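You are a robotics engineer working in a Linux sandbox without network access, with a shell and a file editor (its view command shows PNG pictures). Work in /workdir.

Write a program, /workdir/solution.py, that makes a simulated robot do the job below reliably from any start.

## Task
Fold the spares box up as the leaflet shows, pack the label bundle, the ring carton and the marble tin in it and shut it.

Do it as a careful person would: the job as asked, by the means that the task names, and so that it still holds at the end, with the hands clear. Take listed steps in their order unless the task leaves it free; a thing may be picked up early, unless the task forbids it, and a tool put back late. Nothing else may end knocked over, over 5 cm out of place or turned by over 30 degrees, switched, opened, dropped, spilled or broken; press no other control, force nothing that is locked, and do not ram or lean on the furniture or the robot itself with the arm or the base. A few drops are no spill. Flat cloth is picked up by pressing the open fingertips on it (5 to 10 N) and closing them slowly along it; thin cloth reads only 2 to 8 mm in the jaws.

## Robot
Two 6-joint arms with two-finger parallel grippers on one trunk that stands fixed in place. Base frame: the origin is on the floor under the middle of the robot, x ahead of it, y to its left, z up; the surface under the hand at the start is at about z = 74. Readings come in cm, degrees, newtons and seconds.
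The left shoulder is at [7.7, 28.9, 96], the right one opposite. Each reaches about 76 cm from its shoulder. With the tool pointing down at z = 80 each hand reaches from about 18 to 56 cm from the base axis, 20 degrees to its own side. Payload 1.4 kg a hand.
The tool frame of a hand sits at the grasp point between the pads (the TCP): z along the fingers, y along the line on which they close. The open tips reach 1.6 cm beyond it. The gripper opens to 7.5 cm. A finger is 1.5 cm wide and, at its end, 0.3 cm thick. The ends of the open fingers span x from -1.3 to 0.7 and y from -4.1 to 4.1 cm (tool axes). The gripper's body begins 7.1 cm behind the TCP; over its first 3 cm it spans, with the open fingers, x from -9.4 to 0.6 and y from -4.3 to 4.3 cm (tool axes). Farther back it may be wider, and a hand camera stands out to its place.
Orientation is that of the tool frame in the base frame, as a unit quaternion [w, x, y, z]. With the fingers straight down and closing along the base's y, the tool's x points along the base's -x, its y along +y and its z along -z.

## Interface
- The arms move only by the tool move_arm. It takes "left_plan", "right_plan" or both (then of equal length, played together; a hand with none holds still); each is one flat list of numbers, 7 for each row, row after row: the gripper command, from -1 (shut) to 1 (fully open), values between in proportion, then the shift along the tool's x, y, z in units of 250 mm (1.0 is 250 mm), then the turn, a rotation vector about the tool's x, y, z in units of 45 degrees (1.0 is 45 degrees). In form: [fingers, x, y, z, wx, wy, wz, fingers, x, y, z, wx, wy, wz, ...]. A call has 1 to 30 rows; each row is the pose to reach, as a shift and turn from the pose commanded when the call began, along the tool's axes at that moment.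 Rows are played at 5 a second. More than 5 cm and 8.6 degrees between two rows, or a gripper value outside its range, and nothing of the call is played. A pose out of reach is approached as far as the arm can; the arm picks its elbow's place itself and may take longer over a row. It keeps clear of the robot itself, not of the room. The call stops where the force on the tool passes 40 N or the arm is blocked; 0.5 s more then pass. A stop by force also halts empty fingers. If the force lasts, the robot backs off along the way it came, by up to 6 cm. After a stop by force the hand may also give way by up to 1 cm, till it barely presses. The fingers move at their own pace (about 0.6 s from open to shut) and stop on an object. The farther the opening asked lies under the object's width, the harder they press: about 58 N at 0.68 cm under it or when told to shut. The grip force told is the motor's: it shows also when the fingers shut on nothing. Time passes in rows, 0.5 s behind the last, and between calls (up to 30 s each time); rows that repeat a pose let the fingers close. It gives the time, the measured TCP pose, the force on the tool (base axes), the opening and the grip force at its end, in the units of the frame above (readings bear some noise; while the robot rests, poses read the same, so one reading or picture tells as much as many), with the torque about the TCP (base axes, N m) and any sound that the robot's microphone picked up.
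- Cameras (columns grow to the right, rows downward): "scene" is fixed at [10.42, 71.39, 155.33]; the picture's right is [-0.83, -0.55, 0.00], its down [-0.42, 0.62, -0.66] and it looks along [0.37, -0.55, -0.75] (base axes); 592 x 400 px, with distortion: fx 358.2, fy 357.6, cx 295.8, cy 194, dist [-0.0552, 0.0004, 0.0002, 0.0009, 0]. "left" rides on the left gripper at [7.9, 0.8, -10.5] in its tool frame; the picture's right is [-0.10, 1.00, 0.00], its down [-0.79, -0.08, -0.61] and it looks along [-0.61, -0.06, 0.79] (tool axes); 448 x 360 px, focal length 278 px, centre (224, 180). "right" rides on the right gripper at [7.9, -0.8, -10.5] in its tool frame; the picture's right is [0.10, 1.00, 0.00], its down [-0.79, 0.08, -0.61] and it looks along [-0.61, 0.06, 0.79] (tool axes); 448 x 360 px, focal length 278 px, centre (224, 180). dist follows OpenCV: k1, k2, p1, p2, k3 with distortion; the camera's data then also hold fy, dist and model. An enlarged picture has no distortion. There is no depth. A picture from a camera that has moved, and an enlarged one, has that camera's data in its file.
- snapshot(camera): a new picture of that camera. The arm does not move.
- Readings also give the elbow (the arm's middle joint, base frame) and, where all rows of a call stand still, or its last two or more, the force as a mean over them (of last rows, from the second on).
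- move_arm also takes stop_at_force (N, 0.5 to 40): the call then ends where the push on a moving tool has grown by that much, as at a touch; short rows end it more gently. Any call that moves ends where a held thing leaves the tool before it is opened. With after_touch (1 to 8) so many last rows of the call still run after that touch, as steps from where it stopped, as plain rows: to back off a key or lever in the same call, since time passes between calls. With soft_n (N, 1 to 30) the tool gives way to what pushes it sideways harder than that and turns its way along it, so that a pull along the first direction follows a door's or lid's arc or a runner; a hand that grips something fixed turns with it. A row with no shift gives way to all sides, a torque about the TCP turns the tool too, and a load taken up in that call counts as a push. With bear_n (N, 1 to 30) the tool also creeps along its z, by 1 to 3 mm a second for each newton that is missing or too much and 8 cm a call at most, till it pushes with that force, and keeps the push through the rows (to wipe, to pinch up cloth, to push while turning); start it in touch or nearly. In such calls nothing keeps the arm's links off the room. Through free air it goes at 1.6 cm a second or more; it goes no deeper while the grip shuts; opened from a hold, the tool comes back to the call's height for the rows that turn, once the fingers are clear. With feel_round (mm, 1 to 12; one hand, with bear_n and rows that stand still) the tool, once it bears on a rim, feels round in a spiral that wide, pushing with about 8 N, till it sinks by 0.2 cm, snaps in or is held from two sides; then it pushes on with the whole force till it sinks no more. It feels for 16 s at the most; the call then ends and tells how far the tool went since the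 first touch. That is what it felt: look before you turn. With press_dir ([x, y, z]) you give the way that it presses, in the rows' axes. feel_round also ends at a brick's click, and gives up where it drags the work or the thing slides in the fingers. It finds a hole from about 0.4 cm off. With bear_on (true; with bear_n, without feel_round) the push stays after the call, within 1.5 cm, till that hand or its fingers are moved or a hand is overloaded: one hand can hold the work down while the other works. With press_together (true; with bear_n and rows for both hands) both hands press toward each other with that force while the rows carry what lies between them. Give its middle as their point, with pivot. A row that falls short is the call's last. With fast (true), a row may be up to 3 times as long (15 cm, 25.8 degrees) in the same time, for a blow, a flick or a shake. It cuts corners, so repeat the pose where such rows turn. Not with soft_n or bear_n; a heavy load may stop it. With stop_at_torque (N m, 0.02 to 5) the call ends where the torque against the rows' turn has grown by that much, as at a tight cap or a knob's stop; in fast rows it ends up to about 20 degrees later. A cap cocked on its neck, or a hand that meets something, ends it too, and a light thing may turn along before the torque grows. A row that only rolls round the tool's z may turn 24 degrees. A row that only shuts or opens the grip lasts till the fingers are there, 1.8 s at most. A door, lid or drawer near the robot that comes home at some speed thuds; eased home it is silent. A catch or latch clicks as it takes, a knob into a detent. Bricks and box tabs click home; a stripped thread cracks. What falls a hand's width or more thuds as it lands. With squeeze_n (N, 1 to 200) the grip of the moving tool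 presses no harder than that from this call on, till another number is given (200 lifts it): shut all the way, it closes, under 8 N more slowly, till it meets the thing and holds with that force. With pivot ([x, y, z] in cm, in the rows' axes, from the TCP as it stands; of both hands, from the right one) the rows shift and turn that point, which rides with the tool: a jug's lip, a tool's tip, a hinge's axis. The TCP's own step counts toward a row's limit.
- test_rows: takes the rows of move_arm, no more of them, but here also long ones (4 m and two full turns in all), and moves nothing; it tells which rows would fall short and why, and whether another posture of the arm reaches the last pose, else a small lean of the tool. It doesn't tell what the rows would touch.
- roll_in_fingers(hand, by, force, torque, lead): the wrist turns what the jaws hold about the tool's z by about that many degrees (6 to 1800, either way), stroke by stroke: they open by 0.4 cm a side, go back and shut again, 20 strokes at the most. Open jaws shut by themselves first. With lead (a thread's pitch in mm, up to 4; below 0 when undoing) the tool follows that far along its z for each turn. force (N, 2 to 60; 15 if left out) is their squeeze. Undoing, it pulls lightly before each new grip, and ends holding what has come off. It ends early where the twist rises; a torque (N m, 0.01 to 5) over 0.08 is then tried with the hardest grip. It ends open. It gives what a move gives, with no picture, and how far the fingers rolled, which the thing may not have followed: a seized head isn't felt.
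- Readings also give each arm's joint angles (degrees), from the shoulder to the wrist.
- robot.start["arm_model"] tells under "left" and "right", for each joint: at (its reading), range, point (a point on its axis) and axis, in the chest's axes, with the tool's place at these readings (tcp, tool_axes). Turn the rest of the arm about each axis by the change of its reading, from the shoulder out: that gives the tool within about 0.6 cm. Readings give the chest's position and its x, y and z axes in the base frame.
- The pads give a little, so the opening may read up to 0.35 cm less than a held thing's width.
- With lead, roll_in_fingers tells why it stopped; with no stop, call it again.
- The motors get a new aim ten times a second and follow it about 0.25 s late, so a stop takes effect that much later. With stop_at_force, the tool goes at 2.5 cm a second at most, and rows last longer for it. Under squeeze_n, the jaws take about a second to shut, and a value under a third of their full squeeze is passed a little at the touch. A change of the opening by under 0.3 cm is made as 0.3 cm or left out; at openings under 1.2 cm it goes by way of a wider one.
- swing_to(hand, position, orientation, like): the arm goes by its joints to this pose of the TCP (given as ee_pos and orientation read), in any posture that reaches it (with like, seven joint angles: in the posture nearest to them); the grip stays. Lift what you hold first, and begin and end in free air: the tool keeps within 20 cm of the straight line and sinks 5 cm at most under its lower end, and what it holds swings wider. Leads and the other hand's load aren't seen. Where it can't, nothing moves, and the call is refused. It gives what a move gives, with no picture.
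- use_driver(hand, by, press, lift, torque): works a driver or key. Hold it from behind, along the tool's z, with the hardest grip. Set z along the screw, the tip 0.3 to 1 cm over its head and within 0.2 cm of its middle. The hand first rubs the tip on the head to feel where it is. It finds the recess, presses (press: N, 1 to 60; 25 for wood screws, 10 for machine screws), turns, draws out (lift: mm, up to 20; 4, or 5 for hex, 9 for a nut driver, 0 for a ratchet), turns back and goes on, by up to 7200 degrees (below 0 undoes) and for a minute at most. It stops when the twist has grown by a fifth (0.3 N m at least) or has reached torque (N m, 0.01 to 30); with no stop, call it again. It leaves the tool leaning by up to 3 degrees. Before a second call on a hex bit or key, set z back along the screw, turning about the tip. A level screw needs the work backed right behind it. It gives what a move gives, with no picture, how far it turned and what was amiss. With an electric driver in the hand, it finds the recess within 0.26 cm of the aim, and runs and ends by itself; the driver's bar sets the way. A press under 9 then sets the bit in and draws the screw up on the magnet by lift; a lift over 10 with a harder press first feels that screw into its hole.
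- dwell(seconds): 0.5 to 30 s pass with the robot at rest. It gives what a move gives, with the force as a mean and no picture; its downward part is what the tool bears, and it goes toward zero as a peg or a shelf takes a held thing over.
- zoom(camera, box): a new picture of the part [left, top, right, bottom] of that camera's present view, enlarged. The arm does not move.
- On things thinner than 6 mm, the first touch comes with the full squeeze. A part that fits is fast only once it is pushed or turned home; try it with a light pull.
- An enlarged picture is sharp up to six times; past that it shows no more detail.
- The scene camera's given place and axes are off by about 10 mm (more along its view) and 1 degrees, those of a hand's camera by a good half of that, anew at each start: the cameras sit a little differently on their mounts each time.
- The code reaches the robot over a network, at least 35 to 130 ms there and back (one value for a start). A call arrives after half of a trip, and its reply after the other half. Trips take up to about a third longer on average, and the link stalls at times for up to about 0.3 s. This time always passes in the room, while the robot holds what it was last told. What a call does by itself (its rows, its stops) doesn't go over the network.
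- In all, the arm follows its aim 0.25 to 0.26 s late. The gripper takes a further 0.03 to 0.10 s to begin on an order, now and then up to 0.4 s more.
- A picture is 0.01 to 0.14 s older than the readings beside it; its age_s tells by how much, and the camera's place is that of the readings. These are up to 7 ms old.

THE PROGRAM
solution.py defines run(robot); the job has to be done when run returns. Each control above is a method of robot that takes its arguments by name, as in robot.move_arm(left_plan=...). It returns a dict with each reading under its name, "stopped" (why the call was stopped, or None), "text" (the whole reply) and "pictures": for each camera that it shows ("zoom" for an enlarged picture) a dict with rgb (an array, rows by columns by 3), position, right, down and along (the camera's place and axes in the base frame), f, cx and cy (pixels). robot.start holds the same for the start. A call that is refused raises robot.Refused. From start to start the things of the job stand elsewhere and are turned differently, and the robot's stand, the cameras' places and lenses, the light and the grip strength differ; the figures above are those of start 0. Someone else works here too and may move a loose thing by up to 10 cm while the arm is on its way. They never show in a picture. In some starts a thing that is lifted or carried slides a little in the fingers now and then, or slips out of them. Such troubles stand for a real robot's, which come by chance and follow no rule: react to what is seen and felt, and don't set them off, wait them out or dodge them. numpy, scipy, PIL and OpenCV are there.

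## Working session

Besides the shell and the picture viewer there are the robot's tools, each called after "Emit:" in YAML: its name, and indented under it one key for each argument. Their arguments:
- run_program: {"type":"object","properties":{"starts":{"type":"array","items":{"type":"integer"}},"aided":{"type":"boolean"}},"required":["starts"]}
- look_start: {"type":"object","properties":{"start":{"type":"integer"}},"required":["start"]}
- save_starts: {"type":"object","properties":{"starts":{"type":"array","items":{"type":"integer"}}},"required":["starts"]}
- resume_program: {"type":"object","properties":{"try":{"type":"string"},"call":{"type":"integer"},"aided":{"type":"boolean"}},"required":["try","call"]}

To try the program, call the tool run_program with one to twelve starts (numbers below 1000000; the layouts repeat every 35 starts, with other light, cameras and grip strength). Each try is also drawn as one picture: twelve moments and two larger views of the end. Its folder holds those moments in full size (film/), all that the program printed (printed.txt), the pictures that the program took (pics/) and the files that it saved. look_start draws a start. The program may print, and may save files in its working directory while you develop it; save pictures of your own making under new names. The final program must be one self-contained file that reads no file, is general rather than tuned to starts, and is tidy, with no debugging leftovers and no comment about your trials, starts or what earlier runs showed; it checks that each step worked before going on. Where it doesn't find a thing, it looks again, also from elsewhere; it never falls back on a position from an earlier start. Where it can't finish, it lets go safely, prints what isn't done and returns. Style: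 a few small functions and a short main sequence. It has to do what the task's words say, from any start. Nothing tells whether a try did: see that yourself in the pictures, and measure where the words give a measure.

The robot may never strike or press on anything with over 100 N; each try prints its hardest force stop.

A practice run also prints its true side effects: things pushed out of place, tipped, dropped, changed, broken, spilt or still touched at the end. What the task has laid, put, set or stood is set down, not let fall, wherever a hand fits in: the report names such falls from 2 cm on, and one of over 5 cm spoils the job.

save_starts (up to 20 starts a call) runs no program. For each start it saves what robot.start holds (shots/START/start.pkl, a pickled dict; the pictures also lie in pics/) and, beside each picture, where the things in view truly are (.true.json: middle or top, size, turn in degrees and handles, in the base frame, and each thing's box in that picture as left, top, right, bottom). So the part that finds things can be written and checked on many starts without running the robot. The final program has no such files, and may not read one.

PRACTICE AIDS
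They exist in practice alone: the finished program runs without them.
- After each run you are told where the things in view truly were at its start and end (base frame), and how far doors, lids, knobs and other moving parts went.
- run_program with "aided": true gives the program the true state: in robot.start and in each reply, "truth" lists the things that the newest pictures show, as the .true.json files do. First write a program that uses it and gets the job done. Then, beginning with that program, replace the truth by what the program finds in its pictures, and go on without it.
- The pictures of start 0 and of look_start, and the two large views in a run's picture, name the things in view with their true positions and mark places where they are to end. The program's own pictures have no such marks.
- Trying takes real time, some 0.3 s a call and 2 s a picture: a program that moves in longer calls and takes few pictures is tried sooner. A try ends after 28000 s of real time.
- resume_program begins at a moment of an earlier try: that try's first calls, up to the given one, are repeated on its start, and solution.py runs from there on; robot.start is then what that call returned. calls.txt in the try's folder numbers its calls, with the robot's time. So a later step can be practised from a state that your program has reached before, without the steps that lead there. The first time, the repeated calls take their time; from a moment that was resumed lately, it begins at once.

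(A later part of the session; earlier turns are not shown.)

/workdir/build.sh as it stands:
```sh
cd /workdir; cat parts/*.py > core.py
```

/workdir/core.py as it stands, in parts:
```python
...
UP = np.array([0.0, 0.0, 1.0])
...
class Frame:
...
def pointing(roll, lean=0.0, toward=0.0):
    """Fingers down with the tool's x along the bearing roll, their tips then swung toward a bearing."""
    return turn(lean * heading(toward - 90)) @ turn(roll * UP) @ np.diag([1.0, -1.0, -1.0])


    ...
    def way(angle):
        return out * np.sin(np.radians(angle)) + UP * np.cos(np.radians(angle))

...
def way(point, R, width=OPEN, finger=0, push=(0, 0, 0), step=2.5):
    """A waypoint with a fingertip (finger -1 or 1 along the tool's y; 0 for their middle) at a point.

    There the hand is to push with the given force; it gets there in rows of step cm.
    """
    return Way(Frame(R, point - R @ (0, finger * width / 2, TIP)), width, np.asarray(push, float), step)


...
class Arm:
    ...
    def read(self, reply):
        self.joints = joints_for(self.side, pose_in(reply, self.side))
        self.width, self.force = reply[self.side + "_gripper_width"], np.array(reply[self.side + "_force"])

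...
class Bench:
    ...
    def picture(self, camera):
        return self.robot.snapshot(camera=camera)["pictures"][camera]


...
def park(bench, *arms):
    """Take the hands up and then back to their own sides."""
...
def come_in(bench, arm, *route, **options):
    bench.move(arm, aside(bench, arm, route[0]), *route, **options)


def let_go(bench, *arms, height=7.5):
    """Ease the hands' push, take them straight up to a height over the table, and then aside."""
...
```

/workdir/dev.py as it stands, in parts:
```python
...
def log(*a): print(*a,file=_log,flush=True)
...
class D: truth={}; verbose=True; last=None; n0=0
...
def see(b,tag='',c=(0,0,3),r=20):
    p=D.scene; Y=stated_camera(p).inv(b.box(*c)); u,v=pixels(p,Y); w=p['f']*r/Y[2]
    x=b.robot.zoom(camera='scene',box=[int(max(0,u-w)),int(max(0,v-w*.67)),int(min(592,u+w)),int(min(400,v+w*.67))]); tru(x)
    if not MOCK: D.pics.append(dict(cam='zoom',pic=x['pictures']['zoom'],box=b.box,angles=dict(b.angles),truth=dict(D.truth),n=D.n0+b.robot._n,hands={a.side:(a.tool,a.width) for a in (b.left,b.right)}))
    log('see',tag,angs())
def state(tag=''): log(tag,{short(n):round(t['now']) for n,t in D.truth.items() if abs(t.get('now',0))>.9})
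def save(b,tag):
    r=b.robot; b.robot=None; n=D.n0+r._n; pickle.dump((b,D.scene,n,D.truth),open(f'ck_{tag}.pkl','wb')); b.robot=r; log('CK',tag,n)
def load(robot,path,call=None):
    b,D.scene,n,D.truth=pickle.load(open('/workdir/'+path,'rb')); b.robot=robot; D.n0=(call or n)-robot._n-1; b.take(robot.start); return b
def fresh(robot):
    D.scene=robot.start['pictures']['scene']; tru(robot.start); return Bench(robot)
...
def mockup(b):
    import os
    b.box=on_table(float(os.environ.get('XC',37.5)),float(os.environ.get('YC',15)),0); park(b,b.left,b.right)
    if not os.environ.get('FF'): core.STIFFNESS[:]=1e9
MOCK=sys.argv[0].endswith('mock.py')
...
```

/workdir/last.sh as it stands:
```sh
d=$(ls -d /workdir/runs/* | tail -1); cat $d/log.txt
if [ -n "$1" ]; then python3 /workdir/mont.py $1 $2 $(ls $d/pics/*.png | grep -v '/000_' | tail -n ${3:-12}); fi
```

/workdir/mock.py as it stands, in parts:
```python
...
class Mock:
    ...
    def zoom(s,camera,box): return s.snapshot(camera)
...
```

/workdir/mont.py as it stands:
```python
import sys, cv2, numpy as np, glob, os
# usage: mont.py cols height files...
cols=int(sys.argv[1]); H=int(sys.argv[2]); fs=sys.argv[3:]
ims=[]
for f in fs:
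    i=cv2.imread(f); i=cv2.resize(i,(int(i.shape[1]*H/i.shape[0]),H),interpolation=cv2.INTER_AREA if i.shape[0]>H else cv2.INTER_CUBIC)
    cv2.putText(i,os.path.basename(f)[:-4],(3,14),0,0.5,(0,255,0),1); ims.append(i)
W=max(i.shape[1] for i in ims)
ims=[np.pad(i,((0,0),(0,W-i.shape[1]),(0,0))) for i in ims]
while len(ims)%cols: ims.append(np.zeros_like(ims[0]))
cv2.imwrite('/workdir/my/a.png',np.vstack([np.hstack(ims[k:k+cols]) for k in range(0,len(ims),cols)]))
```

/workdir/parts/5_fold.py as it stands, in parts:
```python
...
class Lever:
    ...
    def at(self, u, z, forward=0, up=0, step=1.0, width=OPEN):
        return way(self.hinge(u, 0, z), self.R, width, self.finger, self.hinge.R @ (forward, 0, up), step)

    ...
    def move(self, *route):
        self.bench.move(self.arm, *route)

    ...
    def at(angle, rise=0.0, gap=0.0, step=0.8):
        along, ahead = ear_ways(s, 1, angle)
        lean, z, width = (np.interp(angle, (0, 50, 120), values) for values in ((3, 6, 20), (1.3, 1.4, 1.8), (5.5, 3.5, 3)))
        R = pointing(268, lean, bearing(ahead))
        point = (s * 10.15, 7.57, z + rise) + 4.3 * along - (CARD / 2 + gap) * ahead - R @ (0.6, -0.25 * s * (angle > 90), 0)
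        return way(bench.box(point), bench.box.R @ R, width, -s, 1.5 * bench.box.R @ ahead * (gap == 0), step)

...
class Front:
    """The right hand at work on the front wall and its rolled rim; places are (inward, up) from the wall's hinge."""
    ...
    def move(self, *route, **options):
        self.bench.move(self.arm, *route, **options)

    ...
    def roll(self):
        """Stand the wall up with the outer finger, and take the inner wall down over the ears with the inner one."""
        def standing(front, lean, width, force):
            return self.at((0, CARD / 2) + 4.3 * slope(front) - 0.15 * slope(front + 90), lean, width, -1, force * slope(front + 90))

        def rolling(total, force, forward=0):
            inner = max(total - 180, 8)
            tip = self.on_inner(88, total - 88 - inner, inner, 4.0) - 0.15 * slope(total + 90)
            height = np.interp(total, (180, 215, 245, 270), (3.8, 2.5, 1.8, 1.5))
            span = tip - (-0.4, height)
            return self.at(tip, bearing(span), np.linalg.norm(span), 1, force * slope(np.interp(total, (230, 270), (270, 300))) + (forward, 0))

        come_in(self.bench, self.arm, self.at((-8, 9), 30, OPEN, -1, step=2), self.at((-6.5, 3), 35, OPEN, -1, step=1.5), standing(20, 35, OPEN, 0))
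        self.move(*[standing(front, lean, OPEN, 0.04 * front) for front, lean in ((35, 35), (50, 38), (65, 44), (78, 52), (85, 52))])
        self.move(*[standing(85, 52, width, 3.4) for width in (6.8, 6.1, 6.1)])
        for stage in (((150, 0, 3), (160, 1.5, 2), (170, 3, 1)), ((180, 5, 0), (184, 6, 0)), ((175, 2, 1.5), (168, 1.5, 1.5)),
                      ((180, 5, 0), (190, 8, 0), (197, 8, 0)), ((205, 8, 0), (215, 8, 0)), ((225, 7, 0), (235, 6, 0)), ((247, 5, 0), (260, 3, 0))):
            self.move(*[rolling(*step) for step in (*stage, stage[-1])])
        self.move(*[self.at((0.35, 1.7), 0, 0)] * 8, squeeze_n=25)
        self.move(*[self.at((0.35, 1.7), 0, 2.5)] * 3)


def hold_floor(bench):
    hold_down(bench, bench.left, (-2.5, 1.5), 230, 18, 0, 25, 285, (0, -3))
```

Emit:
resume_program:
  try: "runs/060_start17"
  call: 134
  aided: true

```text
start 17: the program ran to its end; ended at 345 s after 16 calls; force stops 0; side effects: sp box front is still touched; sp box inner is still touched; picture: runs/061_start17/film.png
truly, at the start (base frame, cm): spares box middle [37.7, 15.2, 74.1], turned -9.0 degrees; label bundle middle [38.2, -11.5, 74.9], turned -142.0 degrees; spares box inside top [37.8, 15.3, 74.3], turned -9.0 degrees; ring carton middle [27.7, -28.0, 75.0], turned -120.0 degrees; marble tin middle [27.5, -10.7, 75.0], turned -42.0 degrees; spares box back wall middle [39.4, 25.6, 74.1], turned to 0.0 degrees (shut 90.0, open 0.0); spares box left side middle [25.1, 17.2, 74.1], turned to 0.0 degrees (shut 90.0, open 0.0); spares box front wall middle [36.1, 4.7, 74.1], turned to -0.0 degrees (shut 90.0, open 0.0); spares box left back ear middle [26.7, 27.5, 74.1], turned to 0.0 degrees (shut 90.0, open 0.0); spares box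 wall top middle [35.6, 1.8, 74.1], turned to -0.0 degrees (shut 90.0, open 0.0); spares box right side middle [50.4, 13.2, 74.1], turned to 0.0 degrees (shut 90.0, open 0.0); spares box left front ear middle [23.4, 6.8, 74.1], turned to -0.0 degrees (shut 90.0, open 0.0); spares box inner wall middle [35.1, -1.1, 74.1], turned to 0.0 degrees (shut 90.0, open 0.0); spares box right back ear middle [52.0, 23.6, 74.1], turned to 0.0 degrees (shut 90.0, open 0.0); spares box right front ear middle [48.7, 2.8, 74.1], turned to -0.0 degrees (shut 90.0, open 0.0); spares box lid middle [40.9, 35.6, 74.1], turned to 0.0 degrees (shut 90.0, open 0.0)
truly, at the end (base frame, cm): spares box middle [38.4, 3.9, 80.2], turned 2.0 degrees; label bundle middle [38.2, -11.5, 74.9], turned -142.0 degrees; spares box inside top [38.4, 4.1, 80.3], turned 2.0 degrees; ring carton middle [27.7, -28.0, 75.0], turned -120.0 degrees; marble tin middle [27.5, -10.7, 75.0], turned -42.0 degrees; spares box front wall middle [38.7, -3.3, 84.5], turned to 88.5 degrees (shut 90.0, open 0.0); spares box inner wall middle [38.6, -1.5, 84.5], turned to 68.8 degrees (shut 90.0, open 0.0); spares box wall top middle [38.6, -2.5, 87.1], turned to 87.3 degrees (shut 90.0, open 0.0); spares box left front ear middle [31.4, -3.2, 84.5], turned to 89.5 degrees (shut 90.0, open 0.0); spares box lid middle [37.8, 24.1, 76.2], turned to 1.2 degrees (shut 90.0, open 0.0); spares box left side middle [28.2, 4.2, 82.8], turned to 88.9 degrees (shut 90.0, open 0.0); spares box lid flap middle [37.5, 33.6, 74.5], turned to 0.1 degrees (shut 90.0, open 0.0); spares box left lid wing middle [26.0, 24.1, 76.2], turned to 0.0 degrees (shut 90.0, open 0.0); spares box right side middle [48.6, 4.8, 82.8], turned to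 88.9 degrees (shut 90.0, open 0.0); spares box left back ear middle [30.9, 12.1, 81.2], turned to 82.1 degrees (shut 90.0, open 0.0); spares box back wall middle [38.1, 14.3, 78.0], turned to 0.9 degrees (shut 90.0, open 0.0)
truly, parts that move: spares box back wall turns from 90 (shut) to 0 (open) degrees: 0 at the start, -0.7 to 0.9 on the way, 0.9 at the end; spares box left side turns from 90 (shut) to 0 (open) degrees: 0 at the start, 0 to 91.5 on the way, 88.9 at the end; spares box front wall turns from 90 (shut) to 0 (open) degrees: -0 at the start, -0 to 91.8 on the way, 88.5 at the end; spares box left back ear turns from 90 (shut) to 0 (open) degrees: 0 at the start, 0 to 82.4 on the way, 82.1 at the end; spares box wall top turns from 90 (shut) to 0 (open) degrees: -0 at the start, -0 to 111.8 on the way, 87.3 at the end; spares box right side turns from 90 (shut) to 0 (open) degrees: 0 at the start, 0 to 90.7 on the way, 88.9 at the end; spares box left front ear turns from 90 (shut) to 0 (open) degrees: -0 at the start, -0 to 110.1 on the way, 89.5 at the end; spares box inner wall turns from 90 (shut) to 0 (open) degrees: 0 at the start, 0 to 78.5 on the way, 68.8 at the end
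```

```bash
cd /workdir; ./last.sh 2 400 2; tail -1 $(ls -d runs/* | tail -1)/calls.txt | cut -c1-100
```

```text
134 come_in l -3.4,1.7,0.1 e-0.9,0.2,-0.2 F-1,5,24 w0.0 [38.4,14.5 2] lbe=82 ls=78 lfe=82 rbe=85 fw=21 rs=81 rfe=83 wt=58 iw=7
135 come_in r -2.1,-9.7,3.0 e-0.1,-0.8,-0.6 F-3,-2,1 w7.5 fw=15
136 roll r -2.0,-6.6,7.0 e-0.0,-0.5,-0.4 F-3,-6,1 w7.5 fw=75 lfe=85 rfe=86
137 roll r -2.1,-6.6,6.8 e-0.1,-0.0,-0.0 F0,-3,2 w6.2 wt=55 fw=84 lfe=93 rfe=90 rs=80
138 roll r -2.0,-5.6,5.1 e0.0,0.3,-0.0 F-4,-3,4 w5.6 wt=64 iw=11 fw=92 lfe=109 ls=82 rfe=104 rs=83
139 roll r -2.0,-5.7,4.8 e0.0,0.1,0.3 F-3,-4,9 w5.3 wt=66 iw=19 lfe=110 ls=84 rs=84
140 roll r -2.0,-5.9,5.1 e0.0,0.0,-0.2 F3,2,0 w5.6 wt=73 iw=11 fw=87 lfe=102 rfe=98
141 roll r -2.1,-6.1,3.4 e-0.1,-0.2,-0.4 F-2,-4,7 w5.0 wt=91 iw=18 fw=88 lfe=98 ls=92 rfe=95 rs=91
142 roll r -2.1,-6.0,3.3 e-0.1,0.1,0.4 F-2,-4,11 w4.4 iw=28 wt=88 lfe=96 rfe=90 rs=89
143 roll r -2.2,-6.6,1.5 e-0.2,0.1,-0.7 F-3,-3,6 w3.3 [38.4,14.4 2] iw=50 wt=98 lfe=90 ls=90 rs=90
144 roll r -2.2,-7.0,1.3 e-0.2,0.4,-0.3 F-4,-7,3 w2.2 iw=68 fw=90 wt=93
145 roll r -2.0,-7.1,1.5 e-0.0,0.5,-0.2 F2,2,-3 w2.0 iw=78 fw=89 wt=86
146 roll r -1.9,-7.0,1.6 e0.1,0.6,-0.1 F-1,2,-3 w2.5 iw=71 wt=87 ls=89 rs=89
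see  
148 let_go l -2.7,13.5,9.3 e0.5,0.1,-0.2 F-3,-1,1 w0.0 r -2.3,-17.0,9.2 e-0.1,-0.1,-0.2 F3,1,-1 w2.5 [38.4,3.8 2 T12] iw=69 ld=1
see  [38.4,3.9 2 T12] 
 {'ls': 89, 'fw': 88, 'lbe': 82, 'wt': 87, 'rs': 89, 'lfe': 90, 'iw': 69, 'rbe': 85, 'rfe': 90, 'ld': 1}
CK front 149
150 344.7 s zoom
```

```bash
cd /workdir; python3 - <<'E'
s=open('parts/5_fold.py').read()
s=s.replace('''        self.move(*[self.at((0.35, 1.7), 0, 0)] * 8, squeeze_n=25)
        self.move(*[self.at((0.35, 1.7), 0, 2.5)] * 3)
''','')
open('parts/5_fold.py','w').write(s)
E
sh build.sh
cat > solution.py <<'E'
import sys; sys.path.insert(0,'/workdir')
from dev import *
@guard
def run(robot):
    if MOCK: b=fresh(robot); mockup(b); D.verbose=False
    else: b=load(robot,'runs/060_start17/ck_creased.pkl',134); D.now=D.truth
    hold_floor(b); f=Front(b,b.right); f.roll(); save(b,'rolled')
    for n in (20,30,40,200):
        f.move(*[f.at((0.35,1.2),0,0)]*8,squeeze_n=n); log(D.last['right_grasp_force'])
    see(b)
    f.move(*[f.at((0.35,1.2),0,4)]*5); see(b)
    state(); save(b,'front')
E
```

```text
(no output)
```

Emit:
resume_program:
  try: "runs/060_start17"
  call: 134
  aided: true

```text
start 17: the program ran to its end; ended at 349 s after 18 calls; force stops 0; side effects: sp box is still touched; picture: runs/062_start17/film.png
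truly, at the start (base frame, cm): spares box middle [37.7, 15.2, 74.1], turned -9.0 degrees; label bundle middle [38.2, -11.5, 74.9], turned -142.0 degrees; spares box inside top [37.8, 15.3, 74.3], turned -9.0 degrees; ring carton middle [27.7, -28.0, 75.0], turned -120.0 degrees; marble tin middle [27.5, -10.7, 75.0], turned -42.0 degrees; spares box back wall middle [39.4, 25.6, 74.1], turned to 0.0 degrees (shut 90.0, open 0.0); spares box left side middle [25.1, 17.2, 74.1], turned to 0.0 degrees (shut 90.0, open 0.0); spares box front wall middle [36.1, 4.7, 74.1], turned to -0.0 degrees (shut 90.0, open 0.0); spares box left back ear middle [26.7, 27.5, 74.1], turned to 0.0 degrees (shut 90.0, open 0.0); spares box wall top middle [35.6, 1.8, 74.1], turned to -0.0 degrees (shut 90.0, open 0.0); spares box right side middle [50.4, 13.2, 74.1], turned to 0.0 degrees (shut 90.0, open 0.0); spares box left front ear middle [23.4, 6.8, 74.1], turned to -0.0 degrees (shut 90.0, open 0.0); spares box inner wall middle [35.1, -1.1, 74.1], turned to 0.0 degrees (shut 90.0, open 0.0); spares box right back ear middle [52.0, 23.6, 74.1], turned to 0.0 degrees (shut 90.0, open 0.0); spares box right front ear middle [48.7, 2.8, 74.1], turned to -0.0 degrees (shut 90.0, open 0.0); spares box lid middle [40.9, 35.6, 74.1], turned to 0.0 degrees (shut 90.0, open 0.0)
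truly, at the end (base frame, cm): spares box middle [38.4, 14.4, 74.1], turned 2.0 degrees; label bundle middle [38.2, -11.5, 74.9], turned -142.0 degrees; spares box inside top [38.4, 14.5, 74.3], turned 2.0 degrees; ring carton middle [27.7, -28.0, 75.0], turned -120.0 degrees; marble tin middle [27.5, -10.7, 75.0], turned -42.0 degrees; spares box front wall middle [38.6, 6.5, 76.8], turned to 89.8 degrees (shut 90.0, open 0.0); spares box inner wall middle [38.6, 7.2, 77.1], turned to 108.7 degrees (shut 90.0, open 0.0); spares box wall top middle [38.6, 6.8, 79.6], turned to 69.6 degrees (shut 90.0, open 0.0); spares box left front ear middle [31.3, 6.6, 76.9], turned to 89.6 degrees (shut 90.0, open 0.0); spares box left back ear middle [30.9, 22.1, 76.9], turned to 82.1 degrees (shut 90.0, open 0.0); spares box left side middle [28.2, 14.1, 76.8], turned to 88.3 degrees (shut 90.0, open 0.0); spares box back wall middle [38.1, 24.9, 74.2], turned to 0.0 degrees (shut 90.0, open 0.0); spares box right front ear middle [45.9, 7.0, 76.9], turned to 89.6 degrees (shut 90.0, open 0.0); spares box right back ear middle [45.5, 22.4, 76.9], turned to 84.5 degrees (shut 90.0, open 0.0); spares box right side middle [48.6, 14.7, 76.8], turned to 88.3 degrees (shut 90.0, open 0.0); spares box lid middle [37.8, 35.0, 74.2], turned to -0.0 degrees (shut 90.0, open 0.0)
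truly, parts that move: spares box back wall turns from 90 (shut) to 0 (open) degrees: 0 at the start, 0 to 0 on the way, 0 at the end; spares box left side turns from 90 (shut) to 0 (open) degrees: 0 at the start, 0 to 91.5 on the way, 88.3 at the end; spares box front wall turns from 90 (shut) to 0 (open) degrees: -0 at the start, -0 to 91.7 on the way, 89.8 at the end; spares box left back ear turns from 90 (shut) to 0 (open) degrees: 0 at the start, 0 to 82.1 on the way, 82.1 at the end; spares box wall top turns from 90 (shut) to 0 (open) degrees: -0 at the start, -0 to 96.5 on the way, 69.6 at the end; spares box right side turns from 90 (shut) to 0 (open) degrees: 0 at the start, 0 to 90.6 on the way, 88.3 at the end; spares box left front ear turns from 90 (shut) to 0 (open) degrees: -0 at the start, -0 to 109.8 on the way, 89.6 at the end; spares box inner wall turns from 90 (shut) to 0 (open) degrees: 0 at the start, 0 to 109.9 on the way, 108.7 at the end
```

```bash
cd /workdir; ./last.sh 2 400 2 | tail -18; tail -1 $(ls -d runs/* | tail -1)/calls.txt | cut -c1-100
```

```text
141 roll r -2.1,-6.1,3.3 e-0.1,-0.2,-0.5 F-1,-3,8 w5.0 wt=92 iw=19 fw=88 lfe=96 ls=92 rfe=93 rs=91
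142 roll r -2.1,-6.1,3.2 e-0.1,0.1,0.3 F-3,-3,10 w4.4 iw=28 wt=90 lfe=95 rfe=90 rs=89
143 roll r -2.2,-6.7,1.3 e-0.2,-0.0,-0.8 F-2,-2,5 w3.2 iw=54 fw=89 wt=96 lfe=90 ls=90
144 roll r -2.3,-7.0,1.1 e-0.3,0.4,-0.5 F-4,-8,2 w2.3 iw=70 fw=90 wt=92
CK rolled 144
145 run r -2.0,-7.1,1.3 e0.0,0.4,0.1 F3,4,-2 w2.1 iw=78 fw=89 wt=87
17.8
146 run r -2.1,-7.2,1.2 e-0.1,0.3,-0.0 F-0,-1,1 w1.8 iw=87 wt=81 ls=89
26.6
147 run r -2.1,-7.4,1.1 e-0.1,0.2,-0.1 F-4,-5,2 w1.4 iw=100 fw=90 wt=72
30.2
148 run r -2.1,-7.6,1.2 e-0.1,-0.1,-0.0 F-2,-3,1 w0.8 iw=110 wt=70
54.2
see  
150 run r -2.0,-7.8,1.0 e-0.0,-0.2,-0.2 F-3,-4,1 w4.0 iw=109
see  
 {'ls': 88, 'fw': 90, 'lbe': 82, 'wt': 70, 'rs': 88, 'lfe': 90, 'iw': 109, 'rbe': 84, 'rfe': 90}
CK front 151
152 348.6 s zoom
```

```bash
cd /workdir; grep -i -n "click\|sound" runs/062_start17/*.txt | head; tail -8 runs/062_start17/calls.txt; python3 rect.py --help 2>&1 | head -3; head -c 1500 rect.py
```

```text
145 337.8 s move_arm
146 340.2 s move_arm
147 342.4 s move_arm
148 344.6 s move_arm
149 346.8 s move_arm
150 346.9 s zoom
151 348.5 s move_arm
152 348.6 s zoom
import pickle, numpy as np, cv2
from scipy.spatial.transform import Rotation as Rot
P=pickle.load(open('runs/005_start19/pics.pkl','rb'))
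def proj(pic,X):
    Rm=np.array([pic['right'],pic['down'],pic['along']]); Y=(X-pic['position'])@Rm.T
    return np.stack([pic['f']*Y[...,0]/Y[...,2]+pic['cx'],pic['f']*Y[...,1]/Y[...,2]+pic['cy']],-1)
a=np.radians(-4); R=np.array([[np.cos(a),-np.sin(a),0],[np.sin(a),np.cos(a),0],[0,0,1]])
S=18
u,v=np.meshgrid(np.arange(-24,38,1/S),np.arange(-20,20,1/S))
X=np.stack([v,u,0*u],-1)@R.T+[44.7,16.2,74.3]
out=[]
for i in (0,):
    pic=P[i][1]; m=proj(pic,X).astype(np.float32)
    out.append(cv2.remap(pic['rgb'][:,:,::-1],m[...,0],m[...,1],cv2.INTER_CUBIC))
for o in out:
    for x in (-10.15,10.15): cv2.line(o,(0,int((x+20)*S)),(2000,int((x+20)*S)),(255,0,0),1)
    for y in (-13.92,-13.23,-7.9,7.9,13.19,27.92): cv2.line(o,(int((y+24)*S),0),(int((y+24)*S),2000),(255,0,0),1)
cv2.imwrite('my/a.png',np.vstack(out))
```

View /workdir/my/a.png

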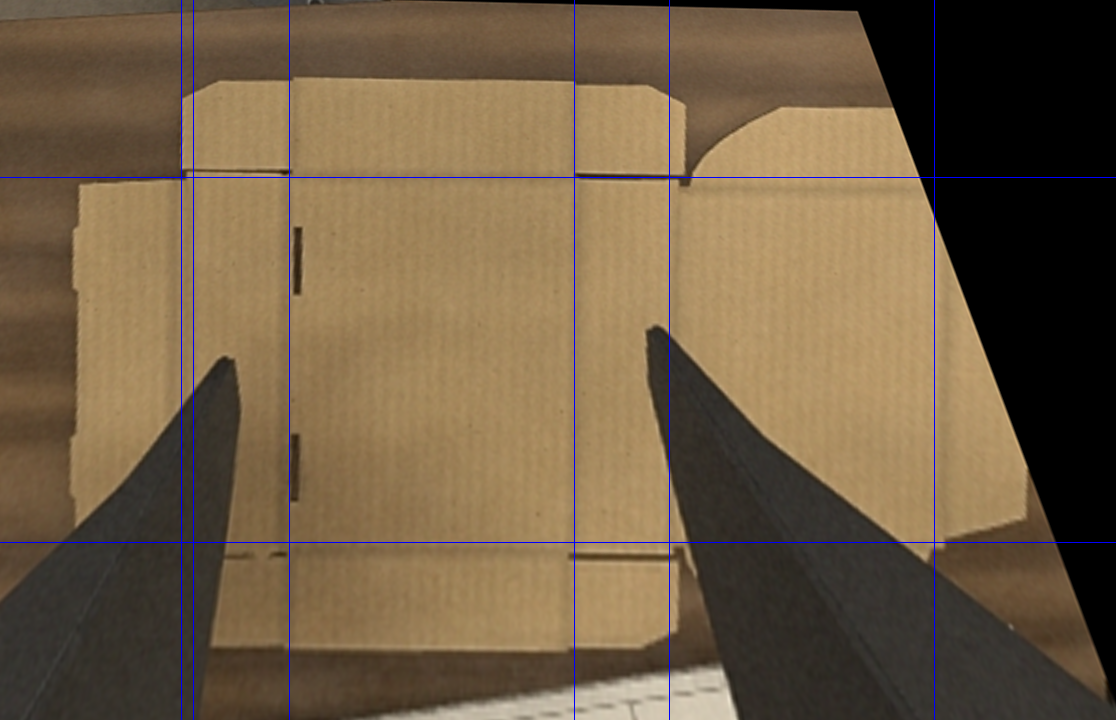

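```bash
cd /workdir; cat > solution.py <<'E'
import sys; sys.path.insert(0,'/workdir')
from dev import *
@guard
def run(robot):
    b=load(robot,'runs/062_start17/ck_front.pkl',152); D.now=D.truth
    f=Front(b,b.right)
    def ex(): log('   ',[D.now[k]['now'] for k in ('front wall','wall top','inner wall')],D.last['right_gripper_width'],D.last['right_grasp_force'])
    ex()
    f.move(f.at((0.35,8),0,4),f.at((0.35,7),0,0)); f.move(*[f.at((0.35,7),0,0)]*3)
    for n in (5,12,20,28): f.move(*[f.at((0.35,5.7),0,0,0,(0,-n))]*3); ex()
    log(D.last['text'])
    f.move(f.at((0.35,7),0,0),f.at((0.35,8),0,4),f.at((0.35,8),0,4),f.at((0.35,1.0),0,4))
    for lean in (0,-4,-8):
        f.move(*[f.at((0.35,1.0),lean,0)]*6,squeeze_n=200); ex()
    f.move(*[f.at((0.35,1.0),0,4)]*4,f.at((0.35,8),0,4)); ex()
    let_go(b,b.left,b.right); 
    b.move(b.left,way(b.box(-3,3,7),pointing(180+30,25,270))); b.picture('left'); robot.zoom(camera='left',box=[100,0,400,240])
    state(); save(b,'front')
E
```

```text
(no output)
```

Emit:
resume_program:
  try: "runs/062_start17"
  call: 152
  aided: true

```text
start 17: the program ran to its end; ended at 376 s after 15 calls; force stops 0; side effects: none; picture: runs/063_start17/film.png
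truly, at the start (base frame, cm): spares box middle [37.7, 15.2, 74.1], turned -9.0 degrees; label bundle middle [38.2, -11.5, 74.9], turned -142.0 degrees; spares box inside top [37.8, 15.3, 74.3], turned -9.0 degrees; ring carton middle [27.7, -28.0, 75.0], turned -120.0 degrees; marble tin middle [27.5, -10.7, 75.0], turned -42.0 degrees; spares box back wall middle [39.4, 25.6, 74.1], turned to 0.0 degrees (shut 90.0, open 0.0); spares box left side middle [25.1, 17.2, 74.1], turned to 0.0 degrees (shut 90.0, open 0.0); spares box front wall middle [36.1, 4.7, 74.1], turned to -0.0 degrees (shut 90.0, open 0.0); spares box left back ear middle [26.7, 27.5, 74.1], turned to 0.0 degrees (shut 90.0, open 0.0); spares box wall top middle [35.6, 1.8, 74.1], turned to -0.0 degrees (shut 90.0, open 0.0); spares box right side middle [50.4, 13.2, 74.1], turned to 0.0 degrees (shut 90.0, open 0.0); spares box left front ear middle [23.4, 6.8, 74.1], turned to -0.0 degrees (shut 90.0, open 0.0); spares box inner wall middle [35.1, -1.1, 74.1], turned to 0.0 degrees (shut 90.0, open 0.0); spares box right back ear middle [52.0, 23.6, 74.1], turned to 0.0 degrees (shut 90.0, open 0.0); spares box right front ear middle [48.7, 2.8, 74.1], turned to -0.0 degrees (shut 90.0, open 0.0); spares box lid middle [40.9, 35.6, 74.1], turned to 0.0 degrees (shut 90.0, open 0.0)
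truly, at the end (base frame, cm): spares box middle [38.5, 14.4, 74.2], turned 2.0 degrees; label bundle middle [38.2, -11.5, 74.9], turned -142.0 degrees; spares box inside top [38.5, 14.6, 74.3], turned 2.0 degrees; ring carton middle [27.7, -28.0, 75.0], turned -120.0 degrees; marble tin middle [27.5, -10.7, 75.0], turned -42.0 degrees; spares box left back ear middle [30.9, 22.1, 76.9], turned to 82.1 degrees (shut 90.0, open 0.0); spares box left side middle [28.3, 14.1, 76.8], turned to 88.6 degrees (shut 90.0, open 0.0); spares box back wall middle [38.2, 25.0, 74.2], turned to 0.1 degrees (shut 90.0, open 0.0); spares box wall top middle [38.7, 6.8, 79.5], turned to 78.1 degrees (shut 90.0, open 0.0); spares box right back ear middle [45.5, 22.4, 76.9], turned to 84.5 degrees (shut 90.0, open 0.0); spares box front wall middle [38.7, 6.5, 76.8], turned to 89.6 degrees (shut 90.0, open 0.0); spares box inner wall middle [38.7, 7.2, 77.0], turned to 100.9 degrees (shut 90.0, open 0.0); spares box right side middle [48.7, 14.7, 76.8], turned to 88.6 degrees (shut 90.0, open 0.0); spares box lid middle [37.9, 35.0, 74.2], turned to -0.1 degrees (shut 90.0, open 0.0); spares box left lid wing middle [26.1, 35.0, 74.2], turned to 0.0 degrees (shut 90.0, open 0.0); spares box lid flap middle [37.6, 44.6, 74.2], turned to 0.0 degrees (shut 90.0, open 0.0)
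truly, parts that move: spares box back wall turns from 90 (shut) to 0 (open) degrees: 0 at the start, 0 to 2.8 on the way, 0.1 at the end; spares box left side turns from 90 (shut) to 0 (open) degrees: 0 at the start, 0 to 91.5 on the way, 88.6 at the end; spares box front wall turns from 90 (shut) to 0 (open) degrees: -0 at the start, -0 to 91.7 on the way, 89.6 at the end; spares box left back ear turns from 90 (shut) to 0 (open) degrees: 0 at the start, 0 to 82.1 on the way, 82.1 at the end; spares box wall top turns from 90 (shut) to 0 (open) degrees: -0 at the start, -0 to 96.5 on the way, 78.1 at the end; spares box right side turns from 90 (shut) to 0 (open) degrees: 0 at the start, 0 to 90.6 on the way, 88.6 at the end; spares box left front ear turns from 90 (shut) to 0 (open) degrees: -0 at the start, -0 to 109.8 on the way, 89.6 at the end; spares box inner wall turns from 90 (shut) to 0 (open) degrees: 0 at the start, 0 to 109.9 on the way, 100.9 at the end
```

```bash
cd /workdir; ./last.sh 2 450 2 | tail -48; tail -1 $(ls -d runs/* | tail -1)/calls.txt | cut -c1-100
```

```text
    [89.8, 69.6, 108.7] 4.04 0.0
152 run r -2.1,-7.4,6.9 e-0.1,0.1,-0.1 F-1,-0,1 w0.0 [38.4,14.4 2] wt=70 iw=109 fw=90 lbe=82 ls=88 lfe=90 rfe=90 rbe=84 rs=88
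153 run r -2.0,-7.6,6.6 e-0.0,-0.1,-0.4 F3,5,0 w0.0 
154 run r -2.5,-8.1,5.4 e-0.5,-0.5,-0.3 F-0,-2,7 w0.0 
    [89.8, 69.6, 108.5] 0.0 41.7
155 run r -2.6,-8.0,5.3 e-0.6,-0.5,-0.4 F-3,-5,12 w0.0 
    [89.8, 69.6, 108.4] 0.0 42.0
156 run r -2.5,-8.2,5.3 e-0.5,-0.6,-0.4 F2,2,17 w0.0 
    [89.8, 69.7, 108.4] 0.0 41.9
157 run r -2.7,-8.4,5.0 e-0.7,-0.8,-0.7 F1,2,24 w0.0 
    [89.8, 69.7, 108.3] 0.0 41.2
t: 357.6
left_ee_pos: [35.01, 16.55, 75.21]
left_orientation: [-0.046, -0.434, 0.881, -0.186]
left_force: [-0.7, 5.5, 21.8]
left_mean force: [-1.01, 5.03, 22.35]
left_moment: [0.04, -0.07, 0.04]
left_gripper_width: 0.0
left_grasp_force: 4.4
left_joint angles: [7.6, 32.6, 0.0, 129.0, 10.6, 69.3, 61.5]
left_elbow: [22.09, 27.8, 118.18]
right_ee_pos: [35.72, 6.25, 80.98]
right_orientation: [0.094, 0.01, 0.995, -0.013]
right_force: [0.9, 1.9, 23.7]
right_mean force: [1.14, 1.15, 23.42]
right_moment: [-0.01, 0.08, -0.01]
right_gripper_width: 0.0
right_grasp_force: 41.2
right_joint angles: [49.8, 52.3, 0.0, 66.8, 55.1, 99.3, 50.5]
right_elbow: [20.8, -12.49, 112.2]
right joints allow a turn about the tool's z of: [60.0, -170.0]
chest position: [-0.06, -0.0, 96.0]
chest axes: [[1.0, 0.0, 0.0006], [0.0, 1.0, 0.0001], [-0.0006, -0.0001, 1.0]]
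158 run r -2.1,-7.7,0.8 e-0.1,-0.1,-0.2 F-1,-1,2 w4.0 [38.4,14.3 2] 
159 run r -2.0,-7.7,0.8 e-0.0,-0.2,-0.2 F-3,-4,1 w0.8 iw=110
    [90.0, 70.3, 109.9] 0.85 54.2
160 run r -2.1,-7.7,0.8 e-0.1,-0.1,-0.2 F-5,-9,1 w0.9 iw=107 wt=73
    [90.5, 72.9, 107.3] 0.9 54.0
161 run r -2.1,-7.6,1.5 e-0.1,-0.1,0.5 F-6,-12,2 w0.9 [38.5,14.3 2 T3] iw=106 wt=74 bw=3
    [90.5, 74.1, 106.2] 0.94 53.9
162 run r -2.1,-7.6,7.7 e-0.1,-0.1,-0.3 F-0,1,-2 w4.0 [38.5,14.4 2] wt=78 iw=101 bw=0
    [89.6, 77.9, 101.1] 4.04 0.0
163 let_go l -2.9,13.5,9.3 e0.3,0.1,-0.3 F-4,-1,0 w0.0 r -2.6,-17.1,9.4 e-0.2,-0.1,-0.0 F3,3,0 w4.0 
164 run l -3.0,3.1,6.8 e-0.0,0.1,-0.2 F-3,-0,0 w7.5 
 {'ls': 89, 'fw': 90, 'lbe': 82, 'wt': 78, 'rs': 89, 'lfe': 90, 'iw': 101, 'rbe': 84, 'rfe': 90}
CK front 166
167 375.8 s zoom
```

View /workdir/my/a.png

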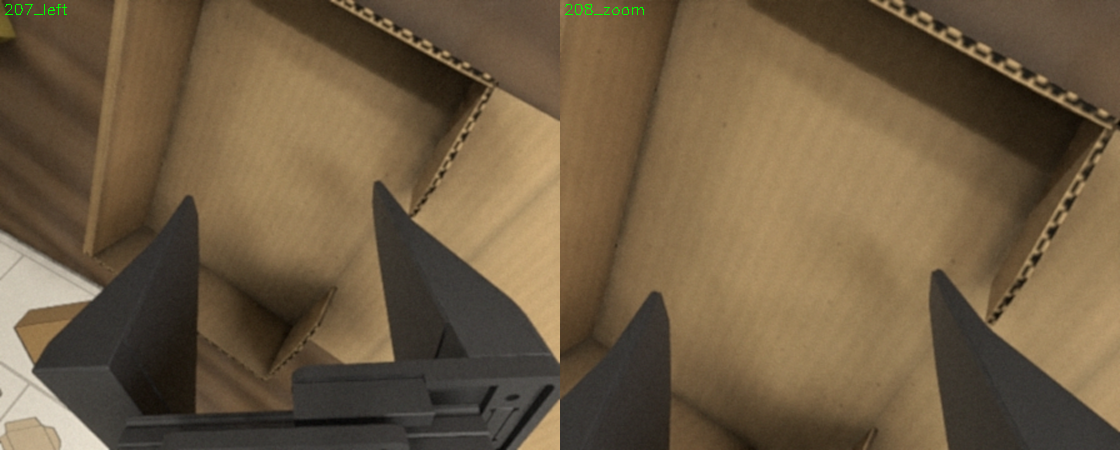

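```bash
cd /workdir; cat > solution.py <<'E'
import sys; sys.path.insert(0,'/workdir')
from dev import *
@guard
def run(robot):
    b=load(robot,'runs/062_start17/ck_front.pkl',152); D.now=D.truth
    def ex(): log('   ',[D.now[k]['now'] for k in ('front wall','wall top','inner wall') if k in D.now],[k for k in D.last if 'left' not in k and 'right' not in k])
    let_go(b,b.left,b.right); park(b,b.right)
    R=b.box.R@pointing(90); p=b.box(0,-7.4,5.7)
    come_in(b,b.left,way(p+3*UP,R,5),way(p+0.8*UP,R,5,step=.7))
    for n in (5,10,16,24,32): b.move(b.left,*[way(p,R,5,push=-n*UP)]*3); ex()
    let_go(b,b.left,height=10); see(b); ex()
    state(); save(b,'front')
E
```

```text
(no output)
```

Emit:
resume_program:
  try: "runs/062_start17"
  call: 152
  aided: true

```text
start 17: the program ran to its end; ended at 372 s after 11 calls; force stops 0; side effects: none; picture: runs/064_start17/film.png
truly, at the start (base frame, cm): spares box middle [37.7, 15.2, 74.1], turned -9.0 degrees; label bundle middle [38.2, -11.5, 74.9], turned -142.0 degrees; spares box inside top [37.8, 15.3, 74.3], turned -9.0 degrees; ring carton middle [27.7, -28.0, 75.0], turned -120.0 degrees; marble tin middle [27.5, -10.7, 75.0], turned -42.0 degrees; spares box back wall middle [39.4, 25.6, 74.1], turned to 0.0 degrees (shut 90.0, open 0.0); spares box left side middle [25.1, 17.2, 74.1], turned to 0.0 degrees (shut 90.0, open 0.0); spares box front wall middle [36.1, 4.7, 74.1], turned to -0.0 degrees (shut 90.0, open 0.0); spares box left back ear middle [26.7, 27.5, 74.1], turned to 0.0 degrees (shut 90.0, open 0.0); spares box wall top middle [35.6, 1.8, 74.1], turned to -0.0 degrees (shut 90.0, open 0.0); spares box right side middle [50.4, 13.2, 74.1], turned to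 0.0 degrees (shut 90.0, open 0.0); spares box left front ear middle [23.4, 6.8, 74.1], turned to -0.0 degrees (shut 90.0, open 0.0); spares box inner wall middle [35.1, -1.1, 74.1], turned to 0.0 degrees (shut 90.0, open 0.0); spares box right back ear middle [52.0, 23.6, 74.1], turned to 0.0 degrees (shut 90.0, open 0.0); spares box right front ear middle [48.7, 2.8, 74.1], turned to -0.0 degrees (shut 90.0, open 0.0); spares box lid middle [40.9, 35.6, 74.1], turned to 0.0 degrees (shut 90.0, open 0.0)
truly, at the end (base frame, cm): spares box middle [38.4, 14.4, 74.2], turned 2.0 degrees; label bundle middle [38.2, -11.5, 74.9], turned -142.0 degrees; spares box inside top [38.4, 14.5, 74.3], turned 2.0 degrees; ring carton middle [27.7, -28.0, 75.0], turned -120.0 degrees; marble tin middle [27.5, -10.7, 75.0], turned -42.0 degrees; spares box back wall middle [38.1, 24.9, 74.1], turned to -0.0 degrees (shut 90.0, open 0.0); spares box left back ear middle [30.9, 22.1, 76.9], turned to 82.1 degrees (shut 90.0, open 0.0); spares box lid middle [37.8, 35.0, 74.1], turned to 0.0 degrees (shut 90.0, open 0.0); spares box right back ear middle [45.5, 22.4, 76.9], turned to 84.5 degrees (shut 90.0, open 0.0); spares box left lid wing middle [26.1, 35.0, 74.2], turned to 0.0 degrees (shut 90.0, open 0.0); spares box right lid wing middle [49.6, 35.6, 74.2], turned to 0.0 degrees (shut 90.0, open 0.0); spindle gear middle [38.9, -38.5, 77.5], turned -90.0 degrees; spares box left side middle [28.2, 14.1, 76.8], turned to 88.3 degrees (shut 90.0, open 0.0); spares box lid flap middle [37.6, 44.6, 74.2], turned to 0.0 degrees (shut 90.0, open 0.0); spares box right side middle [48.6, 14.7, 76.8], turned to 88.3 degrees (shut 90.0, open 0.0); big gear middle [29.4, -46.5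, 77.0], turned -90.0 degrees
truly, parts that move: spares box back wall turns from 90 (shut) to 0 (open) degrees: 0 at the start, 0 to 0 on the way, -0 at the end; spares box left side turns from 90 (shut) to 0 (open) degrees: 0 at the start, 0 to 88.3 on the way, 88.3 at the end; spares box front wall turns from 90 (shut) to 0 (open) degrees: -0 at the start, -0 to 89.8 on the way, 89.7 at the end; spares box left back ear turns from 90 (shut) to 0 (open) degrees: 0 at the start, 0 to 82.1 on the way, 82.1 at the end; spares box wall top turns from 90 (shut) to 0 (open) degrees: -0 at the start, -0 to 70.2 on the way, 70 at the end; spares box right side turns from 90 (shut) to 0 (open) degrees: 0 at the start, 0 to 88.3 on the way, 88.3 at the end; spares box left front ear turns from 90 (shut) to 0 (open) degrees: -0 at the start, -0 to 89.6 on the way, 89.6 at the end; spares box inner wall turns from 90 (shut) to 0 (open) degrees: 0 at the start, 0 to 108.7 on the way, 107.8 at the end
```

```bash
cd /workdir; ./last.sh | tail -48; tail -1 $(ls -d runs/* | tail -1)/calls.txt | cut -c1-100
```

```text
152 let_go l -3.0,13.6,9.3 e0.3,0.1,-0.3 F-3,-2,0 w0.0 r -2.3,-17.0,9.5 e-0.1,-0.0,0.1 F3,3,0 w4.0 [38.4,14.4 2] wt=70 lbe=82 fw=90 iw=109 lfe=90 rbe=84 ls=88
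153 park r -8.1,-47.7,16.8 e-0.0,0.1,-0.2 F-3,0,-0 w7.5 rs=88
155 come_in l -0.2,-7.3,6.3 e-0.2,0.1,-0.2 F0,-0,1 w5.0 
156 run l -0.3,-7.3,5.5 e-0.3,0.1,-0.2 F-0,-1,11 w5.0 
    [89.8, 69.9, 108.3] ['stopped', 'text', 't', 'chest position', 'chest axes', 'truth', 'pictures']
157 run l -0.3,-7.3,5.5 e-0.3,0.1,-0.2 F1,-2,11 w5.0 
    [89.8, 69.9, 108.2] ['stopped', 'text', 't', 'chest position', 'chest axes', 'truth', 'pictures']
158 run l -0.3,-7.3,5.5 e-0.3,0.1,-0.2 F-1,-1,12 w5.0 
    [89.8, 70.0, 108.1] ['stopped', 'text', 't', 'chest position', 'chest axes', 'truth', 'pictures']
159 run l -0.3,-7.4,5.4 e-0.3,0.0,-0.3 F-3,2,18 w5.0 
    [89.7, 70.1, 108.0] ['stopped', 'text', 't', 'chest position', 'chest axes', 'truth', 'pictures']
160 run l -0.3,-7.3,5.4 e-0.3,0.1,-0.3 F-2,-1,25 w5.0 
    [89.7, 70.2, 107.8] ['stopped', 'text', 't', 'chest position', 'chest axes', 'truth', 'pictures']
161 let_go l -0.2,14.3,9.7 e-0.3,0.3,-0.3 F3,-1,-0 w5.0 
see  
    [70.0] ['stopped', 'text', 't', 'chest position', 'chest axes', 'truth', 'pictures']
 {'ls': 88, 'fw': 90, 'lbe': 82, 'wt': 70, 'rs': 88, 'lfe': 90, 'iw': 108, 'rbe': 84, 'rfe': 90}
CK front 162
163 372.3 s zoom
```

```bash
cd /workdir; sed -i "s#runs/062_start17/ck_front.pkl',152#runs/063_start17/ck_front.pkl',167#; s#    let_go(b,b.left,b.right); park(b,b.right)#    let_go(b,b.left,height=10); park(b,b.right)#" solution.py; sed -i "s#,\[k for k in D.last if 'left' not in k and 'right' not in k\]##" solution.py
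```

```text
(no output)
```

Emit:
resume_program:
  try: "runs/063_start17"
  call: 167
  aided: true

```text
start 17: the program ran to its end; ended at 398 s after 10 calls; force stops 0; side effects: none; picture: runs/065_start17/film.png
truly, at the start (base frame, cm): spares box middle [37.7, 15.2, 74.1], turned -9.0 degrees; label bundle middle [38.2, -11.5, 74.9], turned -142.0 degrees; spares box inside top [37.8, 15.3, 74.3], turned -9.0 degrees; ring carton middle [27.7, -28.0, 75.0], turned -120.0 degrees; marble tin middle [27.5, -10.7, 75.0], turned -42.0 degrees; spares box back wall middle [39.4, 25.6, 74.1], turned to 0.0 degrees (shut 90.0, open 0.0); spares box left side middle [25.1, 17.2, 74.1], turned to 0.0 degrees (shut 90.0, open 0.0); spares box front wall middle [36.1, 4.7, 74.1], turned to -0.0 degrees (shut 90.0, open 0.0); spares box left back ear middle [26.7, 27.5, 74.1], turned to 0.0 degrees (shut 90.0, open 0.0); spares box wall top middle [35.6, 1.8, 74.1], turned to -0.0 degrees (shut 90.0, open 0.0); spares box right side middle [50.4, 13.2, 74.1], turned to 0.0 degrees (shut 90.0, open 0.0); spares box left front ear middle [23.4, 6.8, 74.1], turned to -0.0 degrees (shut 90.0, open 0.0); spares box inner wall middle [35.1, -1.1, 74.1], turned to 0.0 degrees (shut 90.0, open 0.0); spares box right back ear middle [52.0, 23.6, 74.1], turned to 0.0 degrees (shut 90.0, open 0.0); spares box right front ear middle [48.7, 2.8, 74.1], turned to -0.0 degrees (shut 90.0, open 0.0); spares box lid middle [40.9, 35.6, 74.1], turned to 0.0 degrees (shut 90.0, open 0.0)
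truly, at the end (base frame, cm): spares box middle [38.5, 14.4, 74.2], turned 2.0 degrees; label bundle middle [38.2, -11.5, 74.9], turned -142.0 degrees; spares box inside top [38.5, 14.6, 74.3], turned 2.0 degrees; ring carton middle [27.7, -28.0, 75.0], turned -120.0 degrees; marble tin middle [27.5, -10.7, 75.0], turned -42.0 degrees; spares box back wall middle [38.2, 25.0, 74.2], turned to 0.0 degrees (shut 90.0, open 0.0); spares box left back ear middle [31.0, 22.1, 76.8], turned to 82.1 degrees (shut 90.0, open 0.0); spares box right back ear middle [45.5, 22.4, 76.8], turned to 84.5 degrees (shut 90.0, open 0.0); spares box lid middle [37.9, 35.0, 74.2], turned to -0.1 degrees (shut 90.0, open 0.0); spares box right lid wing middle [49.6, 35.7, 74.2], turned to 0.0 degrees (shut 90.0, open 0.0); spares box left lid wing middle [26.1, 35.0, 74.2], turned to 0.0 degrees (shut 90.0, open 0.0); spindle gear middle [38.9, -38.5, 77.5], turned -90.0 degrees; spares box right side middle [48.7, 14.7, 76.8], turned to 89.2 degrees (shut 90.0, open 0.0); spares box left side middle [28.3, 14.1, 76.8], turned to 89.2 degrees (shut 90.0, open 0.0); spares box lid flap middle [37.6, 44.6, 74.2], turned to 0.0 degrees (shut 90.0, open 0.0); big gear middle [29.4, -46.5, 77.0], turned -90.0 degrees
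truly, parts that move: spares box back wall turns from 90 (shut) to 0 (open) degrees: 0 at the start, 0 to 2.8 on the way, 0 at the end; spares box left side turns from 90 (shut) to 0 (open) degrees: 0 at the start, 0 to 89.2 on the way, 89.2 at the end; spares box front wall turns from 90 (shut) to 0 (open) degrees: -0 at the start, -0 to 90.5 on the way, 89.7 at the end; spares box left back ear turns from 90 (shut) to 0 (open) degrees: 0 at the start, 0 to 82.1 on the way, 82.1 at the end; spares box wall top turns from 90 (shut) to 0 (open) degrees: -0 at the start, -0 to 90.1 on the way, 90.1 at the end; spares box right side turns from 90 (shut) to 0 (open) degrees: 0 at the start, 0 to 89.2 on the way, 89.2 at the end; spares box left front ear turns from 90 (shut) to 0 (open) degrees: -0 at the start, -0 to 90 on the way, 89.6 at the end; spares box inner wall turns from 90 (shut) to 0 (open) degrees: 0 at the start, 0 to 109.9 on the way, 89.5 at the end
```

```bash
cd /workdir; ./last.sh | tail -48; tail -1 $(ls -d runs/* | tail -1)/calls.txt | cut -c1-100
```

```text
167 let_go l -2.3,13.7,9.7 e0.5,0.3,-0.3 F-3,-1,-0 w7.5 [38.5,14.4 2] wt=78 lbe=82 fw=90 iw=101 lfe=90 rbe=84 ls=89
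168 park r -7.9,-47.7,17.0 e0.2,0.1,-0.0 F-3,1,-1 w7.5 rs=89
169 come_in l -0.2,-7.3,6.2 e-0.2,0.1,-0.3 F-1,-1,1 w4.9 
SOUND heard: click, click
170 run l -0.3,-7.3,5.4 e-0.3,0.1,-0.3 F-1,-0,9 w4.9 wt=81 iw=98
    [89.7, 81.3, 97.9]
171 run l -0.3,-7.4,5.4 e-0.3,0.0,-0.3 F-4,2,8 w4.9 
    [89.5, 81.3, 97.8]
172 run l -0.3,-7.4,5.4 e-0.3,0.0,-0.3 F-2,-0,11 w4.9 
    [89.5, 81.3, 97.8]
173 run l -0.4,-7.4,5.3 e-0.4,0.0,-0.4 F-2,0,16 w4.9 wt=83 iw=96
    [89.5, 82.6, 96.5]
174 run l -0.4,-7.3,5.2 e-0.4,0.1,-0.5 F-2,1,23 w4.9 wt=90 iw=90
    [89.7, 89.8, 89.5]
175 let_go l 0.2,14.2,9.8 e0.1,0.2,-0.2 F4,-2,0 w4.9 
see  
    [90.1]
 {'ls': 89, 'fw': 90, 'lbe': 82, 'wt': 90, 'rs': 89, 'lfe': 90, 'iw': 90, 'rbe': 84, 'rfe': 90}
CK front 176
177 397.7 s zoom
```

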